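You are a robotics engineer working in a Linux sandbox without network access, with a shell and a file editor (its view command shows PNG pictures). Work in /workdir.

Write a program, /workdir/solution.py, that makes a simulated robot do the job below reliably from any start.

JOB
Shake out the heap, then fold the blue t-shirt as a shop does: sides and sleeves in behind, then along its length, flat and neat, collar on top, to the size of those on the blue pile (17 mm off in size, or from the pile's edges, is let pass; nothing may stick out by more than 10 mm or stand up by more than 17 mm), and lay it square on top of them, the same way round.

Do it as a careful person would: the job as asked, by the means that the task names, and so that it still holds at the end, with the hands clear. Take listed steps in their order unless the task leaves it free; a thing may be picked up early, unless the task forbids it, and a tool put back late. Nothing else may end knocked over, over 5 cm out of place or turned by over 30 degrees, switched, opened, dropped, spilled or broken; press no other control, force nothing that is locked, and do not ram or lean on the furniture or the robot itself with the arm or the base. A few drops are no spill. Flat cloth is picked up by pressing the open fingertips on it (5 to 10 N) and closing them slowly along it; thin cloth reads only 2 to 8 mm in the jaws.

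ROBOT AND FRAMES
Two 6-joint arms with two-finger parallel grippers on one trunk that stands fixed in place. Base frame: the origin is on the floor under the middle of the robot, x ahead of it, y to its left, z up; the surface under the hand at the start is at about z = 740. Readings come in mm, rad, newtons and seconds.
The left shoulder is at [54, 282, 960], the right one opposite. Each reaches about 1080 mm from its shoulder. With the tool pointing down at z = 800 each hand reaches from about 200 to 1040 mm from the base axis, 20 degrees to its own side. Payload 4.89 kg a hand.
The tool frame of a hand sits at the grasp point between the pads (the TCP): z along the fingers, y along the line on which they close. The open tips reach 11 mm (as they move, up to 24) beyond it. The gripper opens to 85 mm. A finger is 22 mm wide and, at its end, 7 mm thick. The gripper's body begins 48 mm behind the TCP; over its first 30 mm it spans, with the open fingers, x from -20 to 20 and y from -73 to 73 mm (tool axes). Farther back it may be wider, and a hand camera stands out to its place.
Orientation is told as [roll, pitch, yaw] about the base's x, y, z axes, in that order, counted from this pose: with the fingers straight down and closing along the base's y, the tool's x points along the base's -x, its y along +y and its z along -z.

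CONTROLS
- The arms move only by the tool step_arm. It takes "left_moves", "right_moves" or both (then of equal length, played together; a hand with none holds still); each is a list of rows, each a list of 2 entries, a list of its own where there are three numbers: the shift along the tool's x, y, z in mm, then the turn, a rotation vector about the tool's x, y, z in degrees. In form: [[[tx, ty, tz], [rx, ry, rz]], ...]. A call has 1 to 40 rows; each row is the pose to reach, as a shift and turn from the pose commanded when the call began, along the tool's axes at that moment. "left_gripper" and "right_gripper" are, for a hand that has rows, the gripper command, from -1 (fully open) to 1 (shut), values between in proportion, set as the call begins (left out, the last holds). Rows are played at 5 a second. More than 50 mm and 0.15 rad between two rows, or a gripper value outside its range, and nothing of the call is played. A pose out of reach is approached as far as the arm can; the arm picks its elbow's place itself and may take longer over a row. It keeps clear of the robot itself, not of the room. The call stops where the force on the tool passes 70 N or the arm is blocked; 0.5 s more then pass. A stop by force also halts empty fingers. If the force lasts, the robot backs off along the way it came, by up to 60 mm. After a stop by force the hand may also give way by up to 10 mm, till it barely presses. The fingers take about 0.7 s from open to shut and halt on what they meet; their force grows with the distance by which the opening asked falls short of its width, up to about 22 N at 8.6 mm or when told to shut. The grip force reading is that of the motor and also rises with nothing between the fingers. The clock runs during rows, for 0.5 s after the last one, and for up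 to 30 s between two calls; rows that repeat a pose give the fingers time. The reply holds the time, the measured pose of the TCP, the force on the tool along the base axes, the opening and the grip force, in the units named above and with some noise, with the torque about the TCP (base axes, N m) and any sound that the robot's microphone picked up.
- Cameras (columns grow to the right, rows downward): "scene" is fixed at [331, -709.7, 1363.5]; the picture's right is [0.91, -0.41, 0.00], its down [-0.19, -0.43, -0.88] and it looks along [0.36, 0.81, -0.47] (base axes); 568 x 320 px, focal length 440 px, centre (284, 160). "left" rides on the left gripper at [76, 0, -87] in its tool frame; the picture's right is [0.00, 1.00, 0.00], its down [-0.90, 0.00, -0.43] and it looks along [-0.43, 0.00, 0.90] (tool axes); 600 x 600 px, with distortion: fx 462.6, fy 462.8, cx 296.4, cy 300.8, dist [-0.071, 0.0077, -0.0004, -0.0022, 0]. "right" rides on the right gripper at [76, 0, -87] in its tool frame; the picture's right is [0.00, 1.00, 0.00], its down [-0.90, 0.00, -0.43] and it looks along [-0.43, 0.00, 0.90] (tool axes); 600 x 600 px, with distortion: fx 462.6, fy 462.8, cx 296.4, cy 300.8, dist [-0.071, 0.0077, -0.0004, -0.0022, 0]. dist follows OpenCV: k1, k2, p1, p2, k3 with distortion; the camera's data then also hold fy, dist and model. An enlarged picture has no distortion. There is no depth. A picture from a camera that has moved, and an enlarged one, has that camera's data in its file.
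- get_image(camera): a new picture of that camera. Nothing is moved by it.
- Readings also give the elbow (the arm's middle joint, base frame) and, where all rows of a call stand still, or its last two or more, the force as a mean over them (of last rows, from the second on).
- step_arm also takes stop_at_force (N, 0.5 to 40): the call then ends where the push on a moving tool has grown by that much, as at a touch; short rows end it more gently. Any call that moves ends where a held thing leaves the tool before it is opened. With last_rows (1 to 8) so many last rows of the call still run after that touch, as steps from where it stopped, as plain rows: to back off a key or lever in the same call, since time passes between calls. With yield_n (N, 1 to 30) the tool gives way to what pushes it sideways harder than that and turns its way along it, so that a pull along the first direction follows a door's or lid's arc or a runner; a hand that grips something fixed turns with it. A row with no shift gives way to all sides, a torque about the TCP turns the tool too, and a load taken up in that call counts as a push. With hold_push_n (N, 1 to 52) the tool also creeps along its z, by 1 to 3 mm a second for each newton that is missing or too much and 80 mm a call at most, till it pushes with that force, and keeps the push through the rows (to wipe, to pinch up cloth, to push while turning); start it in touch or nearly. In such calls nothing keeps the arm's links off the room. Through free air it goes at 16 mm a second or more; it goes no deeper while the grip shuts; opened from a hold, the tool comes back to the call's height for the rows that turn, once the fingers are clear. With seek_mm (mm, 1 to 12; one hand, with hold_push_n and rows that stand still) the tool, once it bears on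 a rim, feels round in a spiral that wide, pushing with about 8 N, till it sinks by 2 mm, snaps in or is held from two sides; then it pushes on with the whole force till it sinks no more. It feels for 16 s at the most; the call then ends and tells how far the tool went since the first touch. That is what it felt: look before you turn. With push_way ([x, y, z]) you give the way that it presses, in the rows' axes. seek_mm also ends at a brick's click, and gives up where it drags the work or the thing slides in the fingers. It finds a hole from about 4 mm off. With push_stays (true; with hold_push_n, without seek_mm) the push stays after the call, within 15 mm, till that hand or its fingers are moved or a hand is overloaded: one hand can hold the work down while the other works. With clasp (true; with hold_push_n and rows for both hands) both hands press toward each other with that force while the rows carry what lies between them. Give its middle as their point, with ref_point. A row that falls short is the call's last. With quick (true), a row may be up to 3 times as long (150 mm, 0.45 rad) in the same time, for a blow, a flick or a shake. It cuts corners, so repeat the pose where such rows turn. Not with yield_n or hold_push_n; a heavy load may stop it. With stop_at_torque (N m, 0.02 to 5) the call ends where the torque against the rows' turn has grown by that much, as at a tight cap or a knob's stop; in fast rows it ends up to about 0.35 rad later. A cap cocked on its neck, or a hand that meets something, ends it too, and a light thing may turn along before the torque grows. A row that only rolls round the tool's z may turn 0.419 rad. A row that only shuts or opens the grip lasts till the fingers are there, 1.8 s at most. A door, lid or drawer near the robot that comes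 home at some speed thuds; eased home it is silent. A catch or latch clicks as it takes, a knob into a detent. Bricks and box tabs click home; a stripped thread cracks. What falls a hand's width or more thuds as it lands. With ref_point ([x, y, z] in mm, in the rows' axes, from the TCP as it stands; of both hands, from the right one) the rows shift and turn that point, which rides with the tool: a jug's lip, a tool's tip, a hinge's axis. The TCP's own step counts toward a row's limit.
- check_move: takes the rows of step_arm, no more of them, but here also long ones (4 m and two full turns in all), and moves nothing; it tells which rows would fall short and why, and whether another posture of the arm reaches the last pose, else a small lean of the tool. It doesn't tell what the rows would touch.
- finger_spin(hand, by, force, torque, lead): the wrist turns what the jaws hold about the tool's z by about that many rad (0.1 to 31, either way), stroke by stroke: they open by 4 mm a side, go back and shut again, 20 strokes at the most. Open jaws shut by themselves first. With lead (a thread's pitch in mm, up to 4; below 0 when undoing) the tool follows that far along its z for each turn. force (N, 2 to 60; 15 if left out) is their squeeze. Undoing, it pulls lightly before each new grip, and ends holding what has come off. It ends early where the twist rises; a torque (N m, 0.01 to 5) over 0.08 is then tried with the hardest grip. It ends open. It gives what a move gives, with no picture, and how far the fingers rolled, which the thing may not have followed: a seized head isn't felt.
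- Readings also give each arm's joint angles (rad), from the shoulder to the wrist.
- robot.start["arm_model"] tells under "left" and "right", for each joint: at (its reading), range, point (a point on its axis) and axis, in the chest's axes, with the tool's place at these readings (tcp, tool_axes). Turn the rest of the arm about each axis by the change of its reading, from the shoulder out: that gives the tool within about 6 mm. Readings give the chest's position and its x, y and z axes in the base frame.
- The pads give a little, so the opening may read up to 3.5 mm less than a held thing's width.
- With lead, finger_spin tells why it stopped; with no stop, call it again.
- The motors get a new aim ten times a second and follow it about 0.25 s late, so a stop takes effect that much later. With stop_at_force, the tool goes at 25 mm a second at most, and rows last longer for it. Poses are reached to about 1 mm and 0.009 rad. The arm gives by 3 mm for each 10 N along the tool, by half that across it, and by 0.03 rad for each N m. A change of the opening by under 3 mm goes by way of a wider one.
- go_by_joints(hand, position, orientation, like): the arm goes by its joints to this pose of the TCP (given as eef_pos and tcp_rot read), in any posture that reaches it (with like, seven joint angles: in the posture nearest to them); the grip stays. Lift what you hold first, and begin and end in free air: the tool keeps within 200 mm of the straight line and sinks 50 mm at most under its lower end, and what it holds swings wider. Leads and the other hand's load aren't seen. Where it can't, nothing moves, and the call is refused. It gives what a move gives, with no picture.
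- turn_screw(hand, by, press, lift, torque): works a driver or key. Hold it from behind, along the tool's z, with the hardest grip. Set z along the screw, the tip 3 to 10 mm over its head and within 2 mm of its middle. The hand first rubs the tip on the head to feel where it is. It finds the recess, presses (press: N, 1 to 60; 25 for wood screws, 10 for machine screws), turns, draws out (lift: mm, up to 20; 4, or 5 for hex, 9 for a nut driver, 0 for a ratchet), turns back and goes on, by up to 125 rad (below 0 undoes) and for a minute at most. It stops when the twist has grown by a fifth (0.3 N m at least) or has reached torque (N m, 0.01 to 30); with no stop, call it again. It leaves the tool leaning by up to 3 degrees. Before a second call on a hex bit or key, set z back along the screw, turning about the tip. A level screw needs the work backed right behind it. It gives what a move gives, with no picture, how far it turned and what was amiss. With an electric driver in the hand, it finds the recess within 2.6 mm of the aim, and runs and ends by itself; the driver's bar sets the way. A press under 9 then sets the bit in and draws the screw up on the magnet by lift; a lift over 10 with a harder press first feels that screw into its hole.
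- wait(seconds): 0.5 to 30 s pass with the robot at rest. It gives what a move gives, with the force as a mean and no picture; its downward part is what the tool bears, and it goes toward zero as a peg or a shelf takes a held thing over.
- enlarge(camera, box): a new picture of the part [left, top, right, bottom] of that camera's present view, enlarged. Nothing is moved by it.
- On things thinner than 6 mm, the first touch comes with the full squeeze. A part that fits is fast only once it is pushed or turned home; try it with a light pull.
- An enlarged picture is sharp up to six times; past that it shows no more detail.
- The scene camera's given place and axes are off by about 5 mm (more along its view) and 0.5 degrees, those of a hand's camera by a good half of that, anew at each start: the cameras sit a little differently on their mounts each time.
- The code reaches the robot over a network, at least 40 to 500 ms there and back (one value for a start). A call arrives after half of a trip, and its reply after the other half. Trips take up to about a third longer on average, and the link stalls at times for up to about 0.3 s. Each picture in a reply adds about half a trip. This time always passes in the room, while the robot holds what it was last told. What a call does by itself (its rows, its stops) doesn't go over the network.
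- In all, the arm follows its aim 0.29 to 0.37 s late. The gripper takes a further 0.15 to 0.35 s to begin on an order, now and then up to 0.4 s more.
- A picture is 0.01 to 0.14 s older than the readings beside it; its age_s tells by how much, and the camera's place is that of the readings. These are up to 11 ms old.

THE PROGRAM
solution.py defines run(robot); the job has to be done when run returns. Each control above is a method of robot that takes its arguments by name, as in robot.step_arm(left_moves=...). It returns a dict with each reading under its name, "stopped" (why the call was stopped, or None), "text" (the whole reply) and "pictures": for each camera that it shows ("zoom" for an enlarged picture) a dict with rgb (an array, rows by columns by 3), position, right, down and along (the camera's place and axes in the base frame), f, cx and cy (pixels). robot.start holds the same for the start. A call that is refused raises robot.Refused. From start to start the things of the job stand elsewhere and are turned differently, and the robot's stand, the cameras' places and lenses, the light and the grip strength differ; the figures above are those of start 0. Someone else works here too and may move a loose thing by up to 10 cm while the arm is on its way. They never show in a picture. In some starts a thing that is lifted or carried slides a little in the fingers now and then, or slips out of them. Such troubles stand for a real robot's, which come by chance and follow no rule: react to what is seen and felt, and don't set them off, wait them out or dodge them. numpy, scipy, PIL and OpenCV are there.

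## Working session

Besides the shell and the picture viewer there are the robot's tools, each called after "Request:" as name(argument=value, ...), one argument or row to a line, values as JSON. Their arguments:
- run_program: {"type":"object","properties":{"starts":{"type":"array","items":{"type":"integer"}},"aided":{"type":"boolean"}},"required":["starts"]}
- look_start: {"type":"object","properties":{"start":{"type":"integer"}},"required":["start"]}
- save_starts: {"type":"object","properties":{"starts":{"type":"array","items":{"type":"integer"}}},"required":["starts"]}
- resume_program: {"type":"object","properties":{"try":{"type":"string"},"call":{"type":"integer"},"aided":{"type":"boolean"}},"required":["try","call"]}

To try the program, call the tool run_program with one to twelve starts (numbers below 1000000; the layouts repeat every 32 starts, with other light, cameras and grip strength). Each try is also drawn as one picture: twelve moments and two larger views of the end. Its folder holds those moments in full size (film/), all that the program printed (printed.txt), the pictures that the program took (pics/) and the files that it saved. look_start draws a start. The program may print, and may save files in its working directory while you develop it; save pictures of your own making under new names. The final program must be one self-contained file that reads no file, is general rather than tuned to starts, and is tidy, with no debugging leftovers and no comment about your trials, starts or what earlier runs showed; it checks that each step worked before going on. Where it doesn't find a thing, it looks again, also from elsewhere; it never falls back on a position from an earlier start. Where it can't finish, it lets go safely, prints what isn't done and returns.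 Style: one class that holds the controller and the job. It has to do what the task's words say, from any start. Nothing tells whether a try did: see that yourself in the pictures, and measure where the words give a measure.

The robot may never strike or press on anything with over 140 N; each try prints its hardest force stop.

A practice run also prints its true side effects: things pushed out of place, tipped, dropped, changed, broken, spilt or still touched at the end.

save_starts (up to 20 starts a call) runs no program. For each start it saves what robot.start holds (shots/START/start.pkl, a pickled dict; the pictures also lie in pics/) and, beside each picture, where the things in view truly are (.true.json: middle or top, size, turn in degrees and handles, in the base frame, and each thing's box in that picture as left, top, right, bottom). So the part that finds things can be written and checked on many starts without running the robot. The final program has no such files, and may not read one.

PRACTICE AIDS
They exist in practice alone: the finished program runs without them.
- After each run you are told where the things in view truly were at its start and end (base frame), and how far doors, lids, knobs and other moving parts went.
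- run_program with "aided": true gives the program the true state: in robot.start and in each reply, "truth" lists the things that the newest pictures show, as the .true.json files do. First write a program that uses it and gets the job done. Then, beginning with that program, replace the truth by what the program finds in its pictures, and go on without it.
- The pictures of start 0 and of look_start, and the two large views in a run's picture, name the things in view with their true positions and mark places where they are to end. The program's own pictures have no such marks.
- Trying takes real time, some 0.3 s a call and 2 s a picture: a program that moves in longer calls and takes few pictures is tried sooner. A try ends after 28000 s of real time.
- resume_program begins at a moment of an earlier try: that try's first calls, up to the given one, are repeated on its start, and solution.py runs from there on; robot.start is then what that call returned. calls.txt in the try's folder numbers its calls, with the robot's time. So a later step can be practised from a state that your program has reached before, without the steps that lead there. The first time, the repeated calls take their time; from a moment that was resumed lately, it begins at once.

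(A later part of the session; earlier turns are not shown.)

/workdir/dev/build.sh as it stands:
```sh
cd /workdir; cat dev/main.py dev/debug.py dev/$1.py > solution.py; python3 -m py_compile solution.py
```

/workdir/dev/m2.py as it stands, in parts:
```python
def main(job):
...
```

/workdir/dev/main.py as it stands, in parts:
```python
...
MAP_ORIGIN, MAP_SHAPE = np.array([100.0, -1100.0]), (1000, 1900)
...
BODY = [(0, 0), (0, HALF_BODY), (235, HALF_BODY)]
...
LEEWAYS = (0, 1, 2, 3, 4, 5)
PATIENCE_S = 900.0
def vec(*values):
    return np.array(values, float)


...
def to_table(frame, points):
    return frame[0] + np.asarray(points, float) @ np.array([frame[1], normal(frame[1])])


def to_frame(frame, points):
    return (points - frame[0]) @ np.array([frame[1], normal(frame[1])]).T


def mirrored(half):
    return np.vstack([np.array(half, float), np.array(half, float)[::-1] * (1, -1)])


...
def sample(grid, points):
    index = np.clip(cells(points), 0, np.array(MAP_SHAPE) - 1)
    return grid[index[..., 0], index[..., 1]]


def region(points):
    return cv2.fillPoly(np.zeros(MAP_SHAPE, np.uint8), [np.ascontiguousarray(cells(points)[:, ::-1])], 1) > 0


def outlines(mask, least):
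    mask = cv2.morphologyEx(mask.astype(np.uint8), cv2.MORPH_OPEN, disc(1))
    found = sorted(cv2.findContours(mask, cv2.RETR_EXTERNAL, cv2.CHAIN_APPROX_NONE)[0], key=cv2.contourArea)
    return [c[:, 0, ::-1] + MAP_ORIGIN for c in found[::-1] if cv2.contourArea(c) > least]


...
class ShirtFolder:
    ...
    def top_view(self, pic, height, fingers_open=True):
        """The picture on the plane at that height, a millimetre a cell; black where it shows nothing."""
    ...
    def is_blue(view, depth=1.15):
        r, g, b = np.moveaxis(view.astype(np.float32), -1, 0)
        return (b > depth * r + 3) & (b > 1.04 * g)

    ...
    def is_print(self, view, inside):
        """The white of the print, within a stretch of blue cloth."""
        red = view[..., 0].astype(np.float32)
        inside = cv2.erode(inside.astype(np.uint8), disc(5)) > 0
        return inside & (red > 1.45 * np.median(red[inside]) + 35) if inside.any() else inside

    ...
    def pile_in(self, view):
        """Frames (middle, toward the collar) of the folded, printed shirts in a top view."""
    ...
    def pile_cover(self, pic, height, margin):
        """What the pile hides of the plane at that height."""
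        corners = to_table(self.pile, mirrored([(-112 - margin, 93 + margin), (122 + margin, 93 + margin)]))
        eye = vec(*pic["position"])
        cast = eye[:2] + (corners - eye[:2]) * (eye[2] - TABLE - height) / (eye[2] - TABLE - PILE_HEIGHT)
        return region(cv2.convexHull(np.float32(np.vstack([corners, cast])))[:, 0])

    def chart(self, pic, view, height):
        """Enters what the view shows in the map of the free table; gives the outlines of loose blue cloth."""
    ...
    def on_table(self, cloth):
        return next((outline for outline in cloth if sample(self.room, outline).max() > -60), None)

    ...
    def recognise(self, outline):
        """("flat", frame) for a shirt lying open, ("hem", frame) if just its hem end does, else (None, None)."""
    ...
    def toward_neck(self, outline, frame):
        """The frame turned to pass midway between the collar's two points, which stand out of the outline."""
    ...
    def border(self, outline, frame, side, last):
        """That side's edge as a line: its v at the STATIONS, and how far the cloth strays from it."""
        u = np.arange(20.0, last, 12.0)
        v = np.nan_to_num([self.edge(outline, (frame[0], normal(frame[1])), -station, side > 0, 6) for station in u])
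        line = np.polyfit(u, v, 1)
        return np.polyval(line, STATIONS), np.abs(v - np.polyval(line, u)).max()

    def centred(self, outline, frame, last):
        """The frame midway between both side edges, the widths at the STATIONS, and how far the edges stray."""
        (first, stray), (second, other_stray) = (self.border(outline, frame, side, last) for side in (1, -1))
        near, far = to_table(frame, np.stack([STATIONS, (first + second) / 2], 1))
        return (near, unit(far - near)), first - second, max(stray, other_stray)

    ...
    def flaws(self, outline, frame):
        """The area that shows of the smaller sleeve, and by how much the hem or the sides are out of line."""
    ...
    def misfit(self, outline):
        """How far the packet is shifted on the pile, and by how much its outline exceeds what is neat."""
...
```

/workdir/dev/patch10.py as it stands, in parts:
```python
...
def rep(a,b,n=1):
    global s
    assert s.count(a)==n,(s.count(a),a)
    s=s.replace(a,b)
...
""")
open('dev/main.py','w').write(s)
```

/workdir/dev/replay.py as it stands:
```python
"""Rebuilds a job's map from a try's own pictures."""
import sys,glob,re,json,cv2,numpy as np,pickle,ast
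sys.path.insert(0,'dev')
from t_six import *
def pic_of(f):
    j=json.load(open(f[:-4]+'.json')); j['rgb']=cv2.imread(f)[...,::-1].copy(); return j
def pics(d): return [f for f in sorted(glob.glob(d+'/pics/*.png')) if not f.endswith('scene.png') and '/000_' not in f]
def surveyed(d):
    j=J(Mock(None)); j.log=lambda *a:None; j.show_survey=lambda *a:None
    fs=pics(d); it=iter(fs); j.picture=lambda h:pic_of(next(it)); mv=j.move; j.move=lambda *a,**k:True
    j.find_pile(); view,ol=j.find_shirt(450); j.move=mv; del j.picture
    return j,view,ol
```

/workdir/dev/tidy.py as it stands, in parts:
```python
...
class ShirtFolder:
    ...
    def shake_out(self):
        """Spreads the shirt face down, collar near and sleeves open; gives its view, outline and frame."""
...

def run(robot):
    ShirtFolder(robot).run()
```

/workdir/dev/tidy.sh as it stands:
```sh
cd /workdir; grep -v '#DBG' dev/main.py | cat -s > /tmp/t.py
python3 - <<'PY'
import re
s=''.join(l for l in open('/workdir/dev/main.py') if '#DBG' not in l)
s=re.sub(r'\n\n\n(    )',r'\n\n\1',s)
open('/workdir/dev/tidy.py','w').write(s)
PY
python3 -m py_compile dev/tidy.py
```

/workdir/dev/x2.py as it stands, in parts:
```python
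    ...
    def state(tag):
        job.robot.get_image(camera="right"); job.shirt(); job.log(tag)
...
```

View /workdir/view/s234.png

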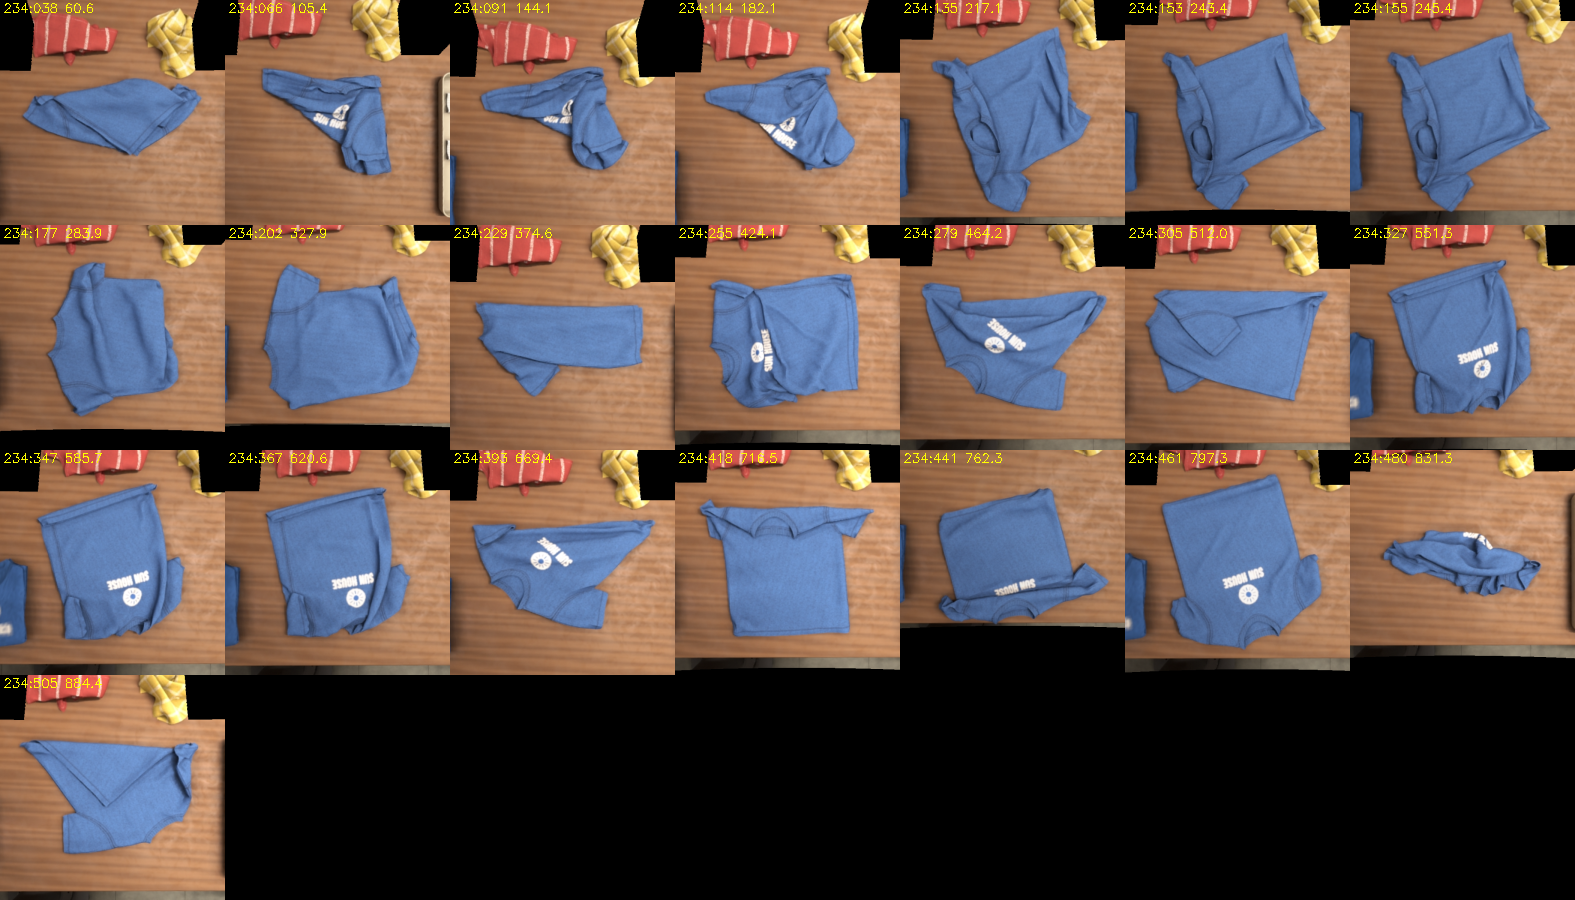

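View /workdir/view/s237.png

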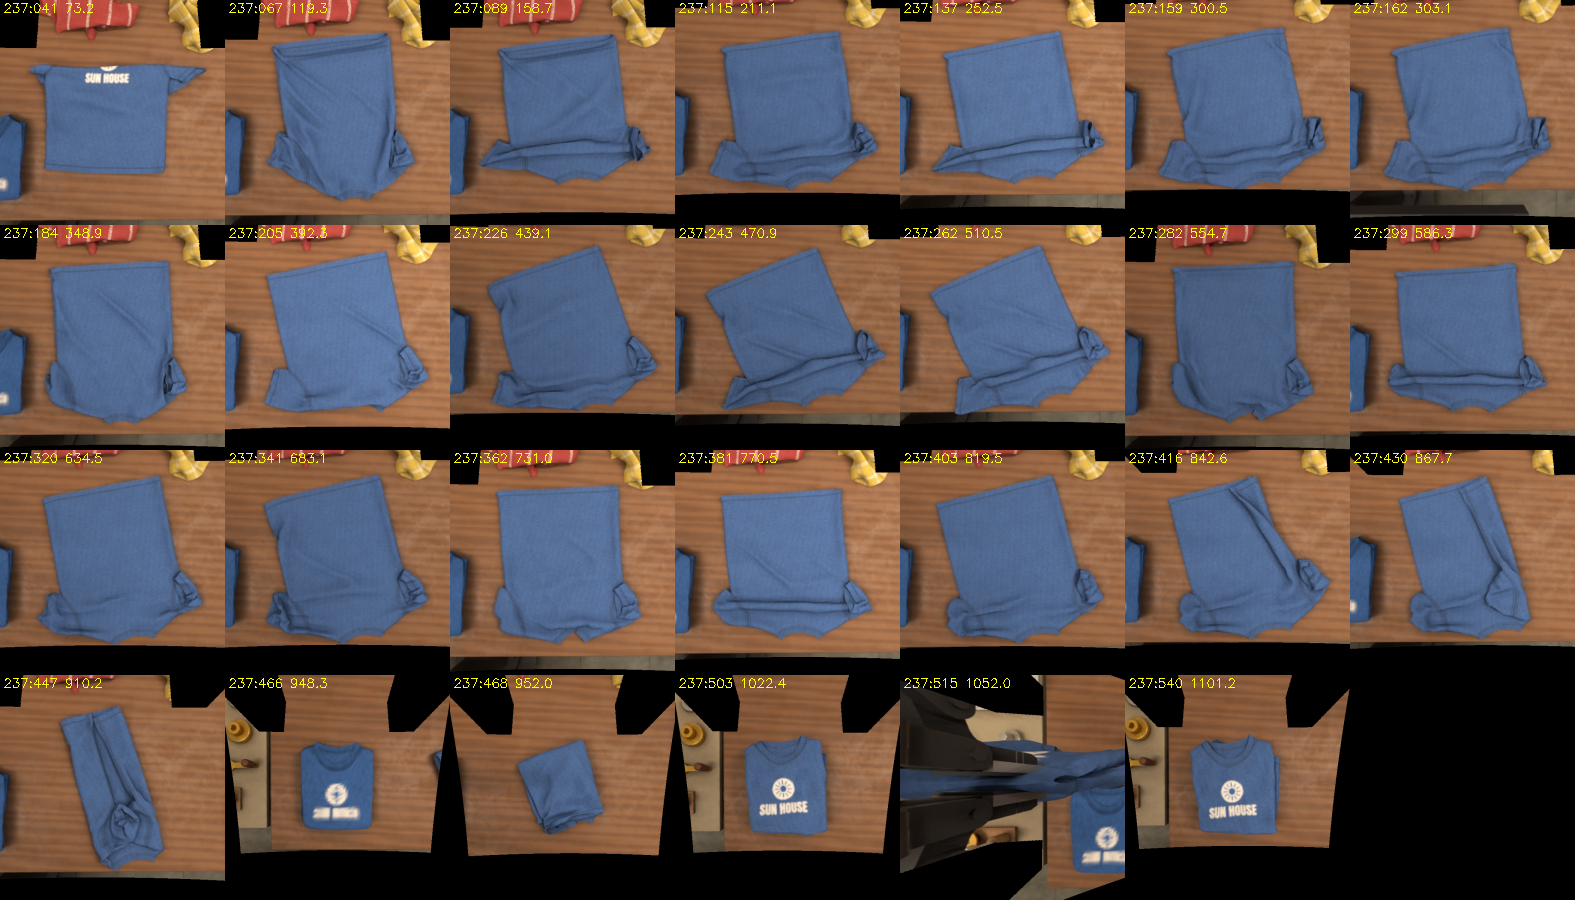

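View /workdir/view/s241.png

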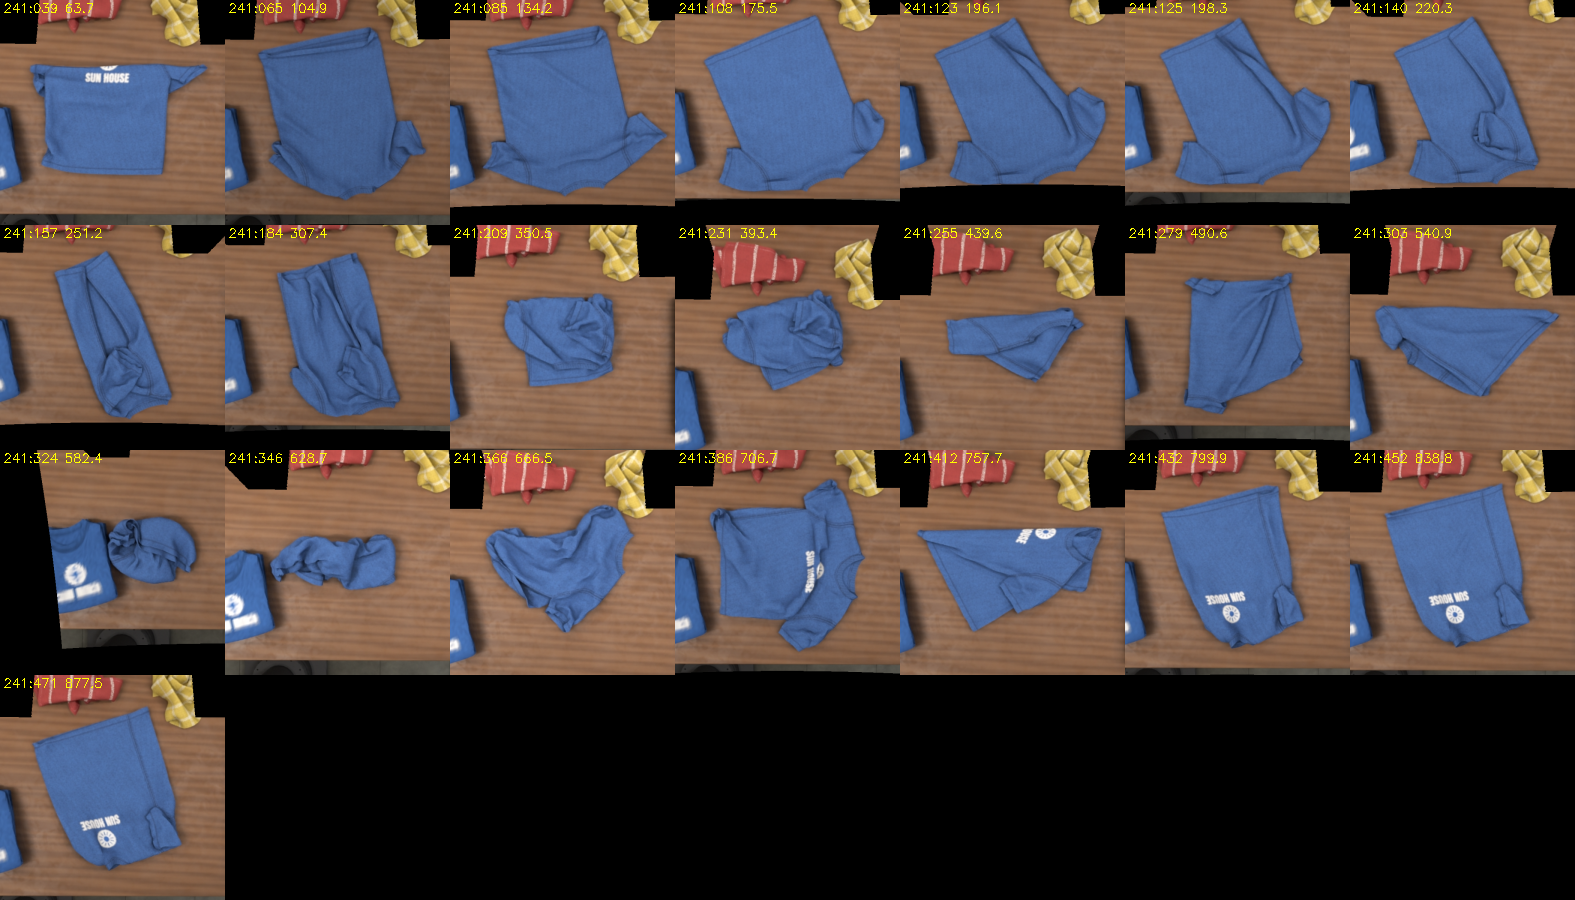

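View /workdir/view/e1.png

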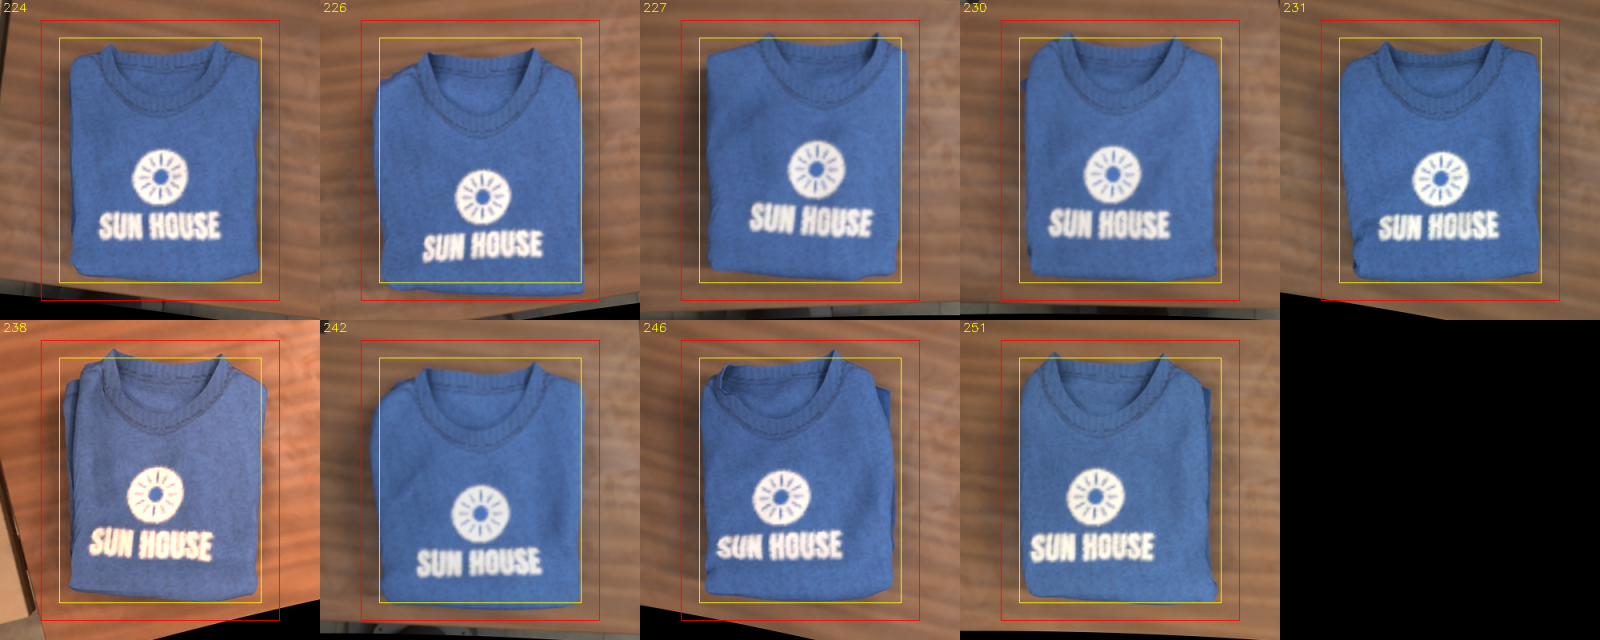

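```bash
cd /workdir; cat > dev/t_strip.py <<'EOF'
import sys; sys.path.insert(0,'dev')
from replay import *
from multiprocessing import Pool
def get(d,k): return pic_of([f for f in pics(d) if int(f.split('/')[-1][:3])==k][0])
def one(a):
    run,s,k0,k1,k2=a; d=f'runs/{run}_start{s}'; j,_,_=surveyed(d)
    def ol(k,h):
        p=get(d,k); return j.on_table(j.chart(p,j.top_view(p,h),h))
    o=ol(k0,4); st,fr=j.recognise(o); fl=j.flaws(o,fr); fr=j.toward_neck(o,fr)
    first,stray=j.border(ol(k1,6),fr,1,375); out=f'{s} flaws {np.round(fl)} first {first.round()} stray {stray:.1f}'
    if k2:
        _,w,stray=j.centred(ol(k2,6),fr,375); out+=f' widths {w.round()} stray {stray:.1f}'
    return out
for l in Pool(6).map(one,[('032',241,108,140,157),('032',237,403,430,447),('031',29,194,229,None),('031',29,365,394,412),('031',56,230,262,279),('031',51,224,256,288)]): print(l)
d='runs/032_start237'; j,_,_=surveyed(d); j.pile=j.pile_in(j.top_view(get(d,466),38))[0]
for k in (503,540):
    o=min(outlines(j.is_blue(j.top_view(get(d,k),58)),20000),key=lambda o:np.linalg.norm(o.mean(0)-j.pile[0])); print(k,j.misfit(o))
d='runs/032_start226'; j,_,_=surveyed(d); j.pile=j.pile_in(j.top_view(get(d,179),38))[0]
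for k in (218,255):
    o=min(outlines(j.is_blue(j.top_view(get(d,k),58)),20000),key=lambda o:np.linalg.norm(o.mean(0)-j.pile[0])); print(k,j.misfit(o))
d='runs/032_start237'; j,_,_=surveyed(d)
for k in (115,162,205,226,262,320,341,403):
    p=get(d,k); o=j.on_table(j.chart(p,j.top_view(p,4),4)); st,fr=j.recognise(o); print(k,st,fr and np.round(j.flaws(o,fr)),fr and sample(j.room,to_table(fr,mirrored(BODY))).min())
EOF
python3 dev/t_strip.py 2>&1 | grep -v "fit \|pile "; python3 - <<'EOF'
import cv2,glob,numpy as np
rows=[]
for d in ('032_start234','032_start231'):
    fs=[f for f in sorted(glob.glob(f'runs/{d}/pics/*.png')) if 3<int(f.split('/')[-1][:3])<12][:3]
    fl=sorted(glob.glob(f'runs/{d}/film/*.png'))[1:3]
    rows.append(np.hstack([cv2.resize(cv2.imread(f),(300,300)) for f in fs]+[cv2.resize(cv2.imread(f),(480,300)) for f in fl[:1]]))
cv2.imwrite('view/m.png',np.vstack(rows))
EOF
```

```text
    sleeves [np.int64(3712), np.int64(5107)] [np.float64(213.48775476844068), np.float64(233.20371864070566)] hem [5. 2. 1. 1. 1. 2. 2. 3. 3. 3. 5.] sides -0.8 4.0 yoke [387. 401. 421. 410. 423. 405. 394.]
    neck at 0
    sleeves [np.int64(5905), np.int64(7176)] [np.float64(233.23066985252106), np.float64(250.0013532879778)] hem [-1. -2.  0.  1.  1.  2.  1.  1. -0. -1. -2.] sides -4.7 1.9 yoke [381. 403. 422. 414. 425. 410. 396.]
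    neck at -2
    sleeves [np.int64(5726), np.int64(5563)] [np.float64(224.49863010776536), np.float64(222.4267973800241)] hem [ 1. -0. -1. -2. -2. -2. -2. -2. -1. -0.  1.] sides 0.7 4.2 yoke [390. 407. 426. 419. 432. 410. 395.]
    neck at 2
    sleeves [np.int64(3423), np.int64(3757)] [np.float64(208.93253896676498), np.float64(212.88590543149596)] hem [0. 0. 1. 1. 2. 2. 2. 1. 2. 2. 3.] sides -2.2 1.3 yoke [370. 382. 401. 401. 413. 398. 386.]
    neck at 12
241 flaws [5.353e+03 2.000e+00] first [78. 83.] stray 8.4 widths [167. 194.] stray 7.8
237 flaws [3.423e+03 3.000e+00] first [84. 92.] stray 5.1 widths [164. 180.] stray 4.9
29 flaws [3712.    5.] first [ 75. 113.] stray 3.9
29 flaws [5.563e+03 4.000e+00] first [78. 91.] stray 3.2 widths [159. 180.] stray 2.8
56 flaws [3820.    6.] first [ 78. 104.] stray 8.3 widths [164. 194.] stray 8.2
51 flaws [5.905e+03 2.000e+00] first [83. 95.] stray 9.5 widths [161. 178.] stray 11.4
    RESULT edges [15.2 11.5] [-9.  -8.6] bulge 4.5 proud 16.0 width 184.9
503 (array([15.18236165, 11.51265639]), np.float64(2.9816007987565882))
    RESULT edges [2.2 6.1] [4.  9.3] bulge 7.7 proud 13.9 width 197.5
540 (array([-1.72434456, -3.20153131]), np.float64(0.8709002108341224))
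    RESULT edges [12.3  7.2] [-3.3 -0.9] bulge 2.4 proud 12.3 width 188.3
218 (array([12.27972163,  7.16810783]), np.float64(-0.7202783671271362))
    RESULT edges [3.9 3.9] [2.9 6.5] bulge 3.8 proud 8.6 width 192.5
255 (array([ 0.94873799, -2.61130144]), np.float64(-4.430283312040444))
    sleeves [np.int64(3263), np.int64(5498)] [np.float64(213.10072110023728), np.float64(239.58997719472177)] hem [-1. -0.  1.  1.  0.  0. -1. -1. -1.  0.  1.] sides -6.3 -0.9 yoke [364. 375. 387. 387. 390. 381. 362.]
115 hem [3.263e+03 1.000e+00] 28.581394
    sleeves [np.int64(3568), np.int64(5996)] [np.float64(206.30853015973693), np.float64(243.43524280201663)] hem [ 3.  1. -0. -0. -1. -1. -2. -2. -1.  0.  4.] sides -8.4 0.3 yoke [367. 381. 397. 397. 404. 384. 367.]
162 hem [3568.    4.] 37.8
    sleeves [np.int64(2818), np.int64(5492)] [np.float64(204.3731318645301), np.float64(235.82180300316446)] hem [-0. -0.  0.  0.  0. -0. -0. -0. -1. -0.  1.] sides -3.4 2.0 yoke [374. 379. 384. 389. 408. 401. 387.]
205 hem [2.818e+03 2.000e+00] 23.984497
    sleeves [np.int64(2231), np.int64(6189)] [np.float64(197.62177842687055), np.float64(247.60858329693164)] hem [ 4. -0. -1. -1. -1. -1. -0. -0. -0.  0.  2.] sides -11.7 6.6 yoke [356. 373. 389. 394. 410. 395. 379.]
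226 hem [2231.    7.] 69.922485
    sleeves [np.int64(3751), np.int64(3911)] [np.float64(216.9154287628856), np.float64(227.1769365924821)] hem [ 3.  0. -0. -1. -1. -1. -1. -1. -0.  0.  2.] sides -12.8 1.1 yoke [347. 357. 373. 383. 386. 385. 371.]
262 hem [3751.    4.] 61.36279
    sleeves [np.int64(2928), np.int64(5082)] [np.float64(207.25756042638537), np.float64(233.63573465688674)] hem [2. 1. 1. 1. 1. 1. 1. 1. 2. 3. 2.] sides -4.5 -0.8 yoke [378. 393. 412. 409. 420. 398. 378.]
320 flat [2928.    3.] 21.575197
    sleeves [np.int64(2891), np.int64(4828)] [np.float64(204.62026003583014), np.float64(227.16941560836958)] hem [5. 1. 0. 1. 1. 2. 2. 3. 3. 4. 5.] sides -15.1 -1.3 yoke [371. 386. 409. 407. 422. 402. 385.]
341 flat [2891.    6.] 40.95349
    sleeves [np.int64(3423), np.int64(3757)] [np.float64(208.93253896676498), np.float64(212.88590543149596)] hem [0. 0. 1. 1. 2. 2. 2. 1. 2. 2. 3.] sides -2.2 1.3 yoke [370. 382. 401. 401. 413. 398. 386.]
403 flat [3.423e+03 3.000e+00] 40.968994
```

View /workdir/view/m.png

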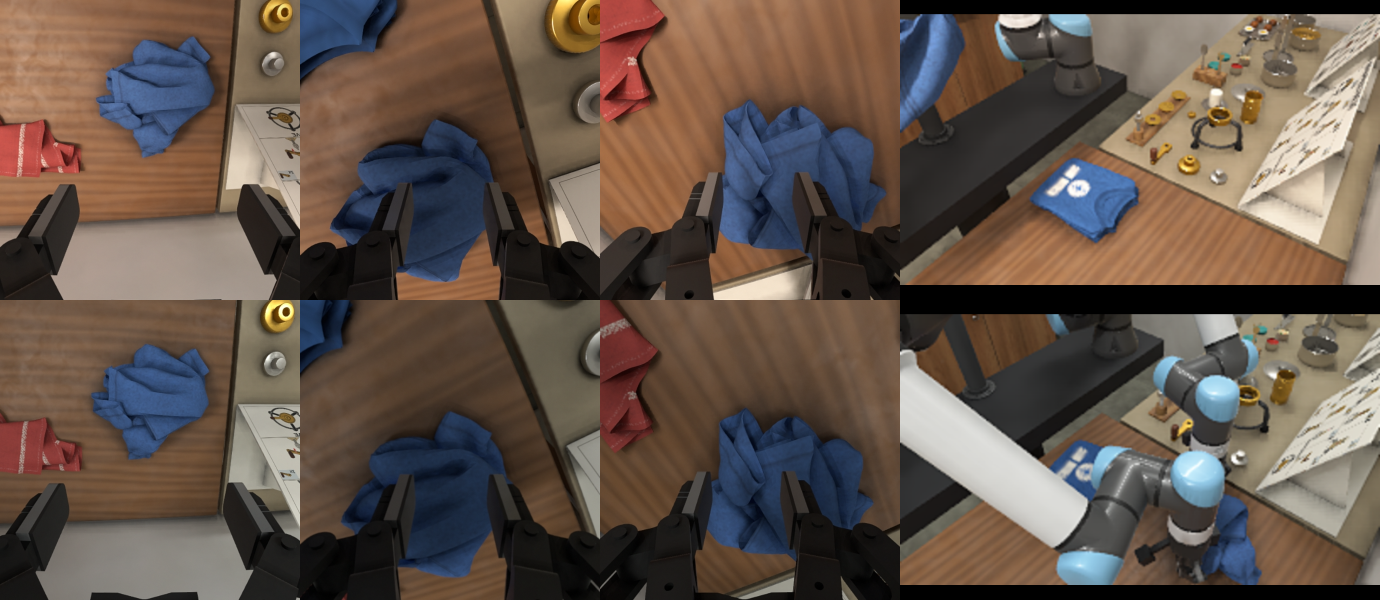

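```bash
cd /workdir; python3 - <<'EOF'
p=open('dev/patch10.py').read()
add='''rep("PATIENCE_S = 900.0","PATIENCE_S = 2200.0")
rep("< vec(20, 15) + self.leeway).all()","< vec(22, 20) + self.leeway).all()")
rep("max(bulge - 10, proud - 13,","max(bulge - 10, proud - 15,")
rep("if np.abs(shift).max() < 12 + self.leeway / 2 and","if np.abs(shift).max() < 13 + self.leeway / 2 and")
rep("        if self.leeway == LEEWAYS[-1]:","        if self.leeway == LEEWAYS[-1] or self.state[\\"time_s\\"] > PATIENCE_S - 200:")
rep("""            face_up = self.is_print(view, region(outline)).sum() > 800
""","""            printed = np.argwhere(self.is_print(view, region(outline))) + MAP_ORIGIN
            face_up = len(printed) > 800
""")
rep("""            if state == "flat" and abs(frame[1][0]) > 0.5 and face_up != (frame[1][0] > 0):
""","""            side_is_known = state == "flat" or (state == "hem" and face_up and np.median(to_frame(frame, printed)[:, 0]) > 250)
            if side_is_known and abs(frame[1][0]) > 0.5 and face_up != (frame[1][0] > 0):
""")
'''
p=p.replace("open('dev/main.py','w')",add+"open('dev/main.py','w')"); open('dev/patch10.py','w').write(p)
EOF
python3 dev/patch10.py && bash dev/tidy.sh && awk 'length>130{print FILENAME": "FNR": "length}' dev/tidy.py; diff dev/tidy_032.py dev/tidy.py
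cat > dev/t_side.py <<'EOF'
import sys; sys.path.insert(0,'dev')
from replay import *
from multiprocessing import Pool
cv2.setNumThreads(1)
def one(d):
    j,_,_=surveyed(d); out=[]
    for k,f in enumerate(pics(d)):
        p=pic_of(f)
        if p['position'][2]<1250 or p['along'][2]>-0.8 or k<3: continue
        view=j.top_view(p,4); os_=outlines(j.is_blue(view)&~j.pile_cover(p,4,6),4000)
        if not os_: continue
        o=os_[0]; pr=np.argwhere(j.is_print(view,region(o)))+MAP_ORIGIN
        if len(pr)<=800: continue
        st,fr=j.recognise(o)
        if fr: u=np.median(to_frame(fr,pr)[:,0]); out.append(f"{f.split('/')[-1][:3]}:{st},{fr[1][0]:.1f},u{u:.0f}"+('*TURN' if (st=='flat' or u>250) and fr[1][0]<-0.5 else ''))
    return d[5:]+' '+' '.join(out)
for l in Pool(6).map(one,sorted(glob.glob('runs/032_start*'))+['runs/031_start29','runs/031_start197']): print(l)
EOF
timeout 170 python3 dev/t_side.py 2>&1 | grep "^03"; for s in 16 17 20 25; do grep -h "^\[" runs/030_start$s/log.txt | tail -1 | cut -c1-40; done; stat -c '%y %n' runs/032_start*/film.png | cut -c12-19,36-
```

```text
36c36
< PATIENCE_S = 900.0
---
> PATIENCE_S = 2200.0
961c961,962
<             face_up = self.is_print(view, region(outline)).sum() > 800
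---
>             printed = np.argwhere(self.is_print(view, region(outline))) + MAP_ORIGIN
>             face_up = len(printed) > 800
972c973,974
<             if state == "flat" and abs(frame[1][0]) > 0.5 and face_up != (frame[1][0] > 0):
---
>             side_is_known = state == "flat" or (state == "hem" and face_up and np.median(to_frame(frame, printed)[:, 0]) > 250)
>             if side_is_known and abs(frame[1][0]) > 0.5 and face_up != (frame[1][0] > 0):
1050c1052
<             if (np.abs(widths - STRIP_WIDTH) < vec(20, 15) + self.leeway).all() and stray < 13 + self.leeway:
---
>             if (np.abs(widths - STRIP_WIDTH) < vec(22, 20) + self.leeway).all() and stray < 13 + self.leeway:
1164c1166
<         return np.maximum(over, 0) - np.maximum(under, 0), max(bulge - 10, proud - 13, np.abs(over + under - 4).max() - 14)
---
>         return np.maximum(over, 0) - np.maximum(under, 0), max(bulge - 10, proud - 15, np.abs(over + under - 4).max() - 14)
1199c1201
<             if np.abs(shift).max() < 12 + self.leeway / 2 and abs(turn) < 0.09 + self.leeway / 100:
---
>             if np.abs(shift).max() < 13 + self.leeway / 2 and abs(turn) < 0.09 + self.leeway / 100:
1203c1205
<         if self.leeway == LEEWAYS[-1]:
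---
>         if self.leeway == LEEWAYS[-1] or self.state["time_s"] > PATIENCE_S - 200:
032_start224 041:hem,1.0,u252
032_start226 039:hem,1.0,u245
032_start227 038:hem,1.0,u254
032_start230 037:hem,1.0,u254
032_start231 037:hem,1.0,u253
032_start234 091:hem,-1.0,u108 114:hem,-1.0,u154 255:hem,-0.0,u247 327:hem,-1.0,u236 347:hem,-1.0,u242 367:hem,-1.0,u241 441:hem,-1.0,u236 461:flat,-1.0,u255*TURN
032_start237 041:hem,1.0,u251
032_start238 038:hem,1.0,u251
032_start241 039:hem,1.0,u255 432:hem,-1.0,u272*TURN 452:hem,-1.0,u270*TURN 471:hem,-1.0,u267*TURN
032_start242 038:hem,1.0,u248
032_start246 041:hem,1.0,u255
032_start251 041:hem,1.0,u246
031_start29 038:hem,1.0,u254
031_start197 038:hem,1.0,u250
[512s r4535 c235] end l:[433, 500, 396] 
[829s r6534 c422] end l:[427, 499, 400] 
[389s r3833 c182] end l:[430, 497, 403] 
[395s r3610 c193] end l:[428, 501, 396] 
00:00:00 runs/032_start224/film.png
00:00:00 runs/032_start226/film.png
00:00:00 runs/032_start227/film.png
00:00:00 runs/032_start230/film.png
00:00:00 runs/032_start231/film.png
00:00:00 runs/032_start234/film.png
00:00:00 runs/032_start237/film.png
00:00:00 runs/032_start238/film.png
00:00:00 runs/032_start241/film.png
00:00:00 runs/032_start242/film.png
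00:00:00 runs/032_start246/film.png
00:00:00 runs/032_start251/film.png
```

```bash
cd /workdir; sed -i 's/printed)\[:, 0\]) > 250)/printed)[:, 0]) > 230)/' dev/patch10.py && python3 dev/patch10.py && bash dev/tidy.sh && cp dev/tidy.py dev/final.py && grep -n "> 230)" dev/final.py | cut -c1-60; python3 - <<'EOF'
s=open('dev/final.py').read()
a='''def run(robot):
    ShirtFolder(robot).run()'''
assert s.count(a)==1
s=s.replace(a,'''def run(robot):
    import time
    job, end = ShirtFolder(robot), time.time() + 3450
    play = job.play

    def timed(*args, **options):
        if time.time() > end:
            job.play, job.holding = play, lambda *a: []
            raise RuntimeError("the time for this try is over")
        return play(*args, **options)

    job.play = timed
    job.run()''')
open('solution.py','w').write(s)
EOF
python3 -m py_compile solution.py; python3 - <<'EOF' 2>&1 | tail -4
import sys; sys.path.insert(0,'dev')
from replay import *
d='runs/032_start241'; j,_,_=surveyed(d)
for k in (39,432,108):
    p=pic_of([f for f in pics(d) if int(f.split('/')[-1][:3])==k][0]); view=j.top_view(p,4); o=j.on_table(j.chart(p,view,4))
    j.find_shirt=lambda *a:(view,o)
    class Did(Exception): pass
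    def did(n):
        def f(*a,**k): raise Did(n)
        return f
    j.open_by_one_tip=did('one tip'); j.next_step=did('next step'); j.state=dict(j.state,time_s=0.)
    try: j.shake_out(); print('OUT',k,'ready')
    except Did as e: print('OUT',k,e,file=sys.stderr)
EOF
```

```text
973:            side_is_known = state == "flat" or (state ==
    yoke 1.0 [ 4.261e+02 -3.000e-01] -2.4
    sleeves [np.int64(5353), np.int64(7030)] [np.float64(221.27638142186228), np.float64(247.92968648096013)] hem [-1. -1. -1. -1. -2. -2. -2. -2. -1. -0.  1.] sides -2.4 2.2 yoke [390. 404. 417. 417. 429. 411. 400.]
    neck at 10
OUT 108 ready
```

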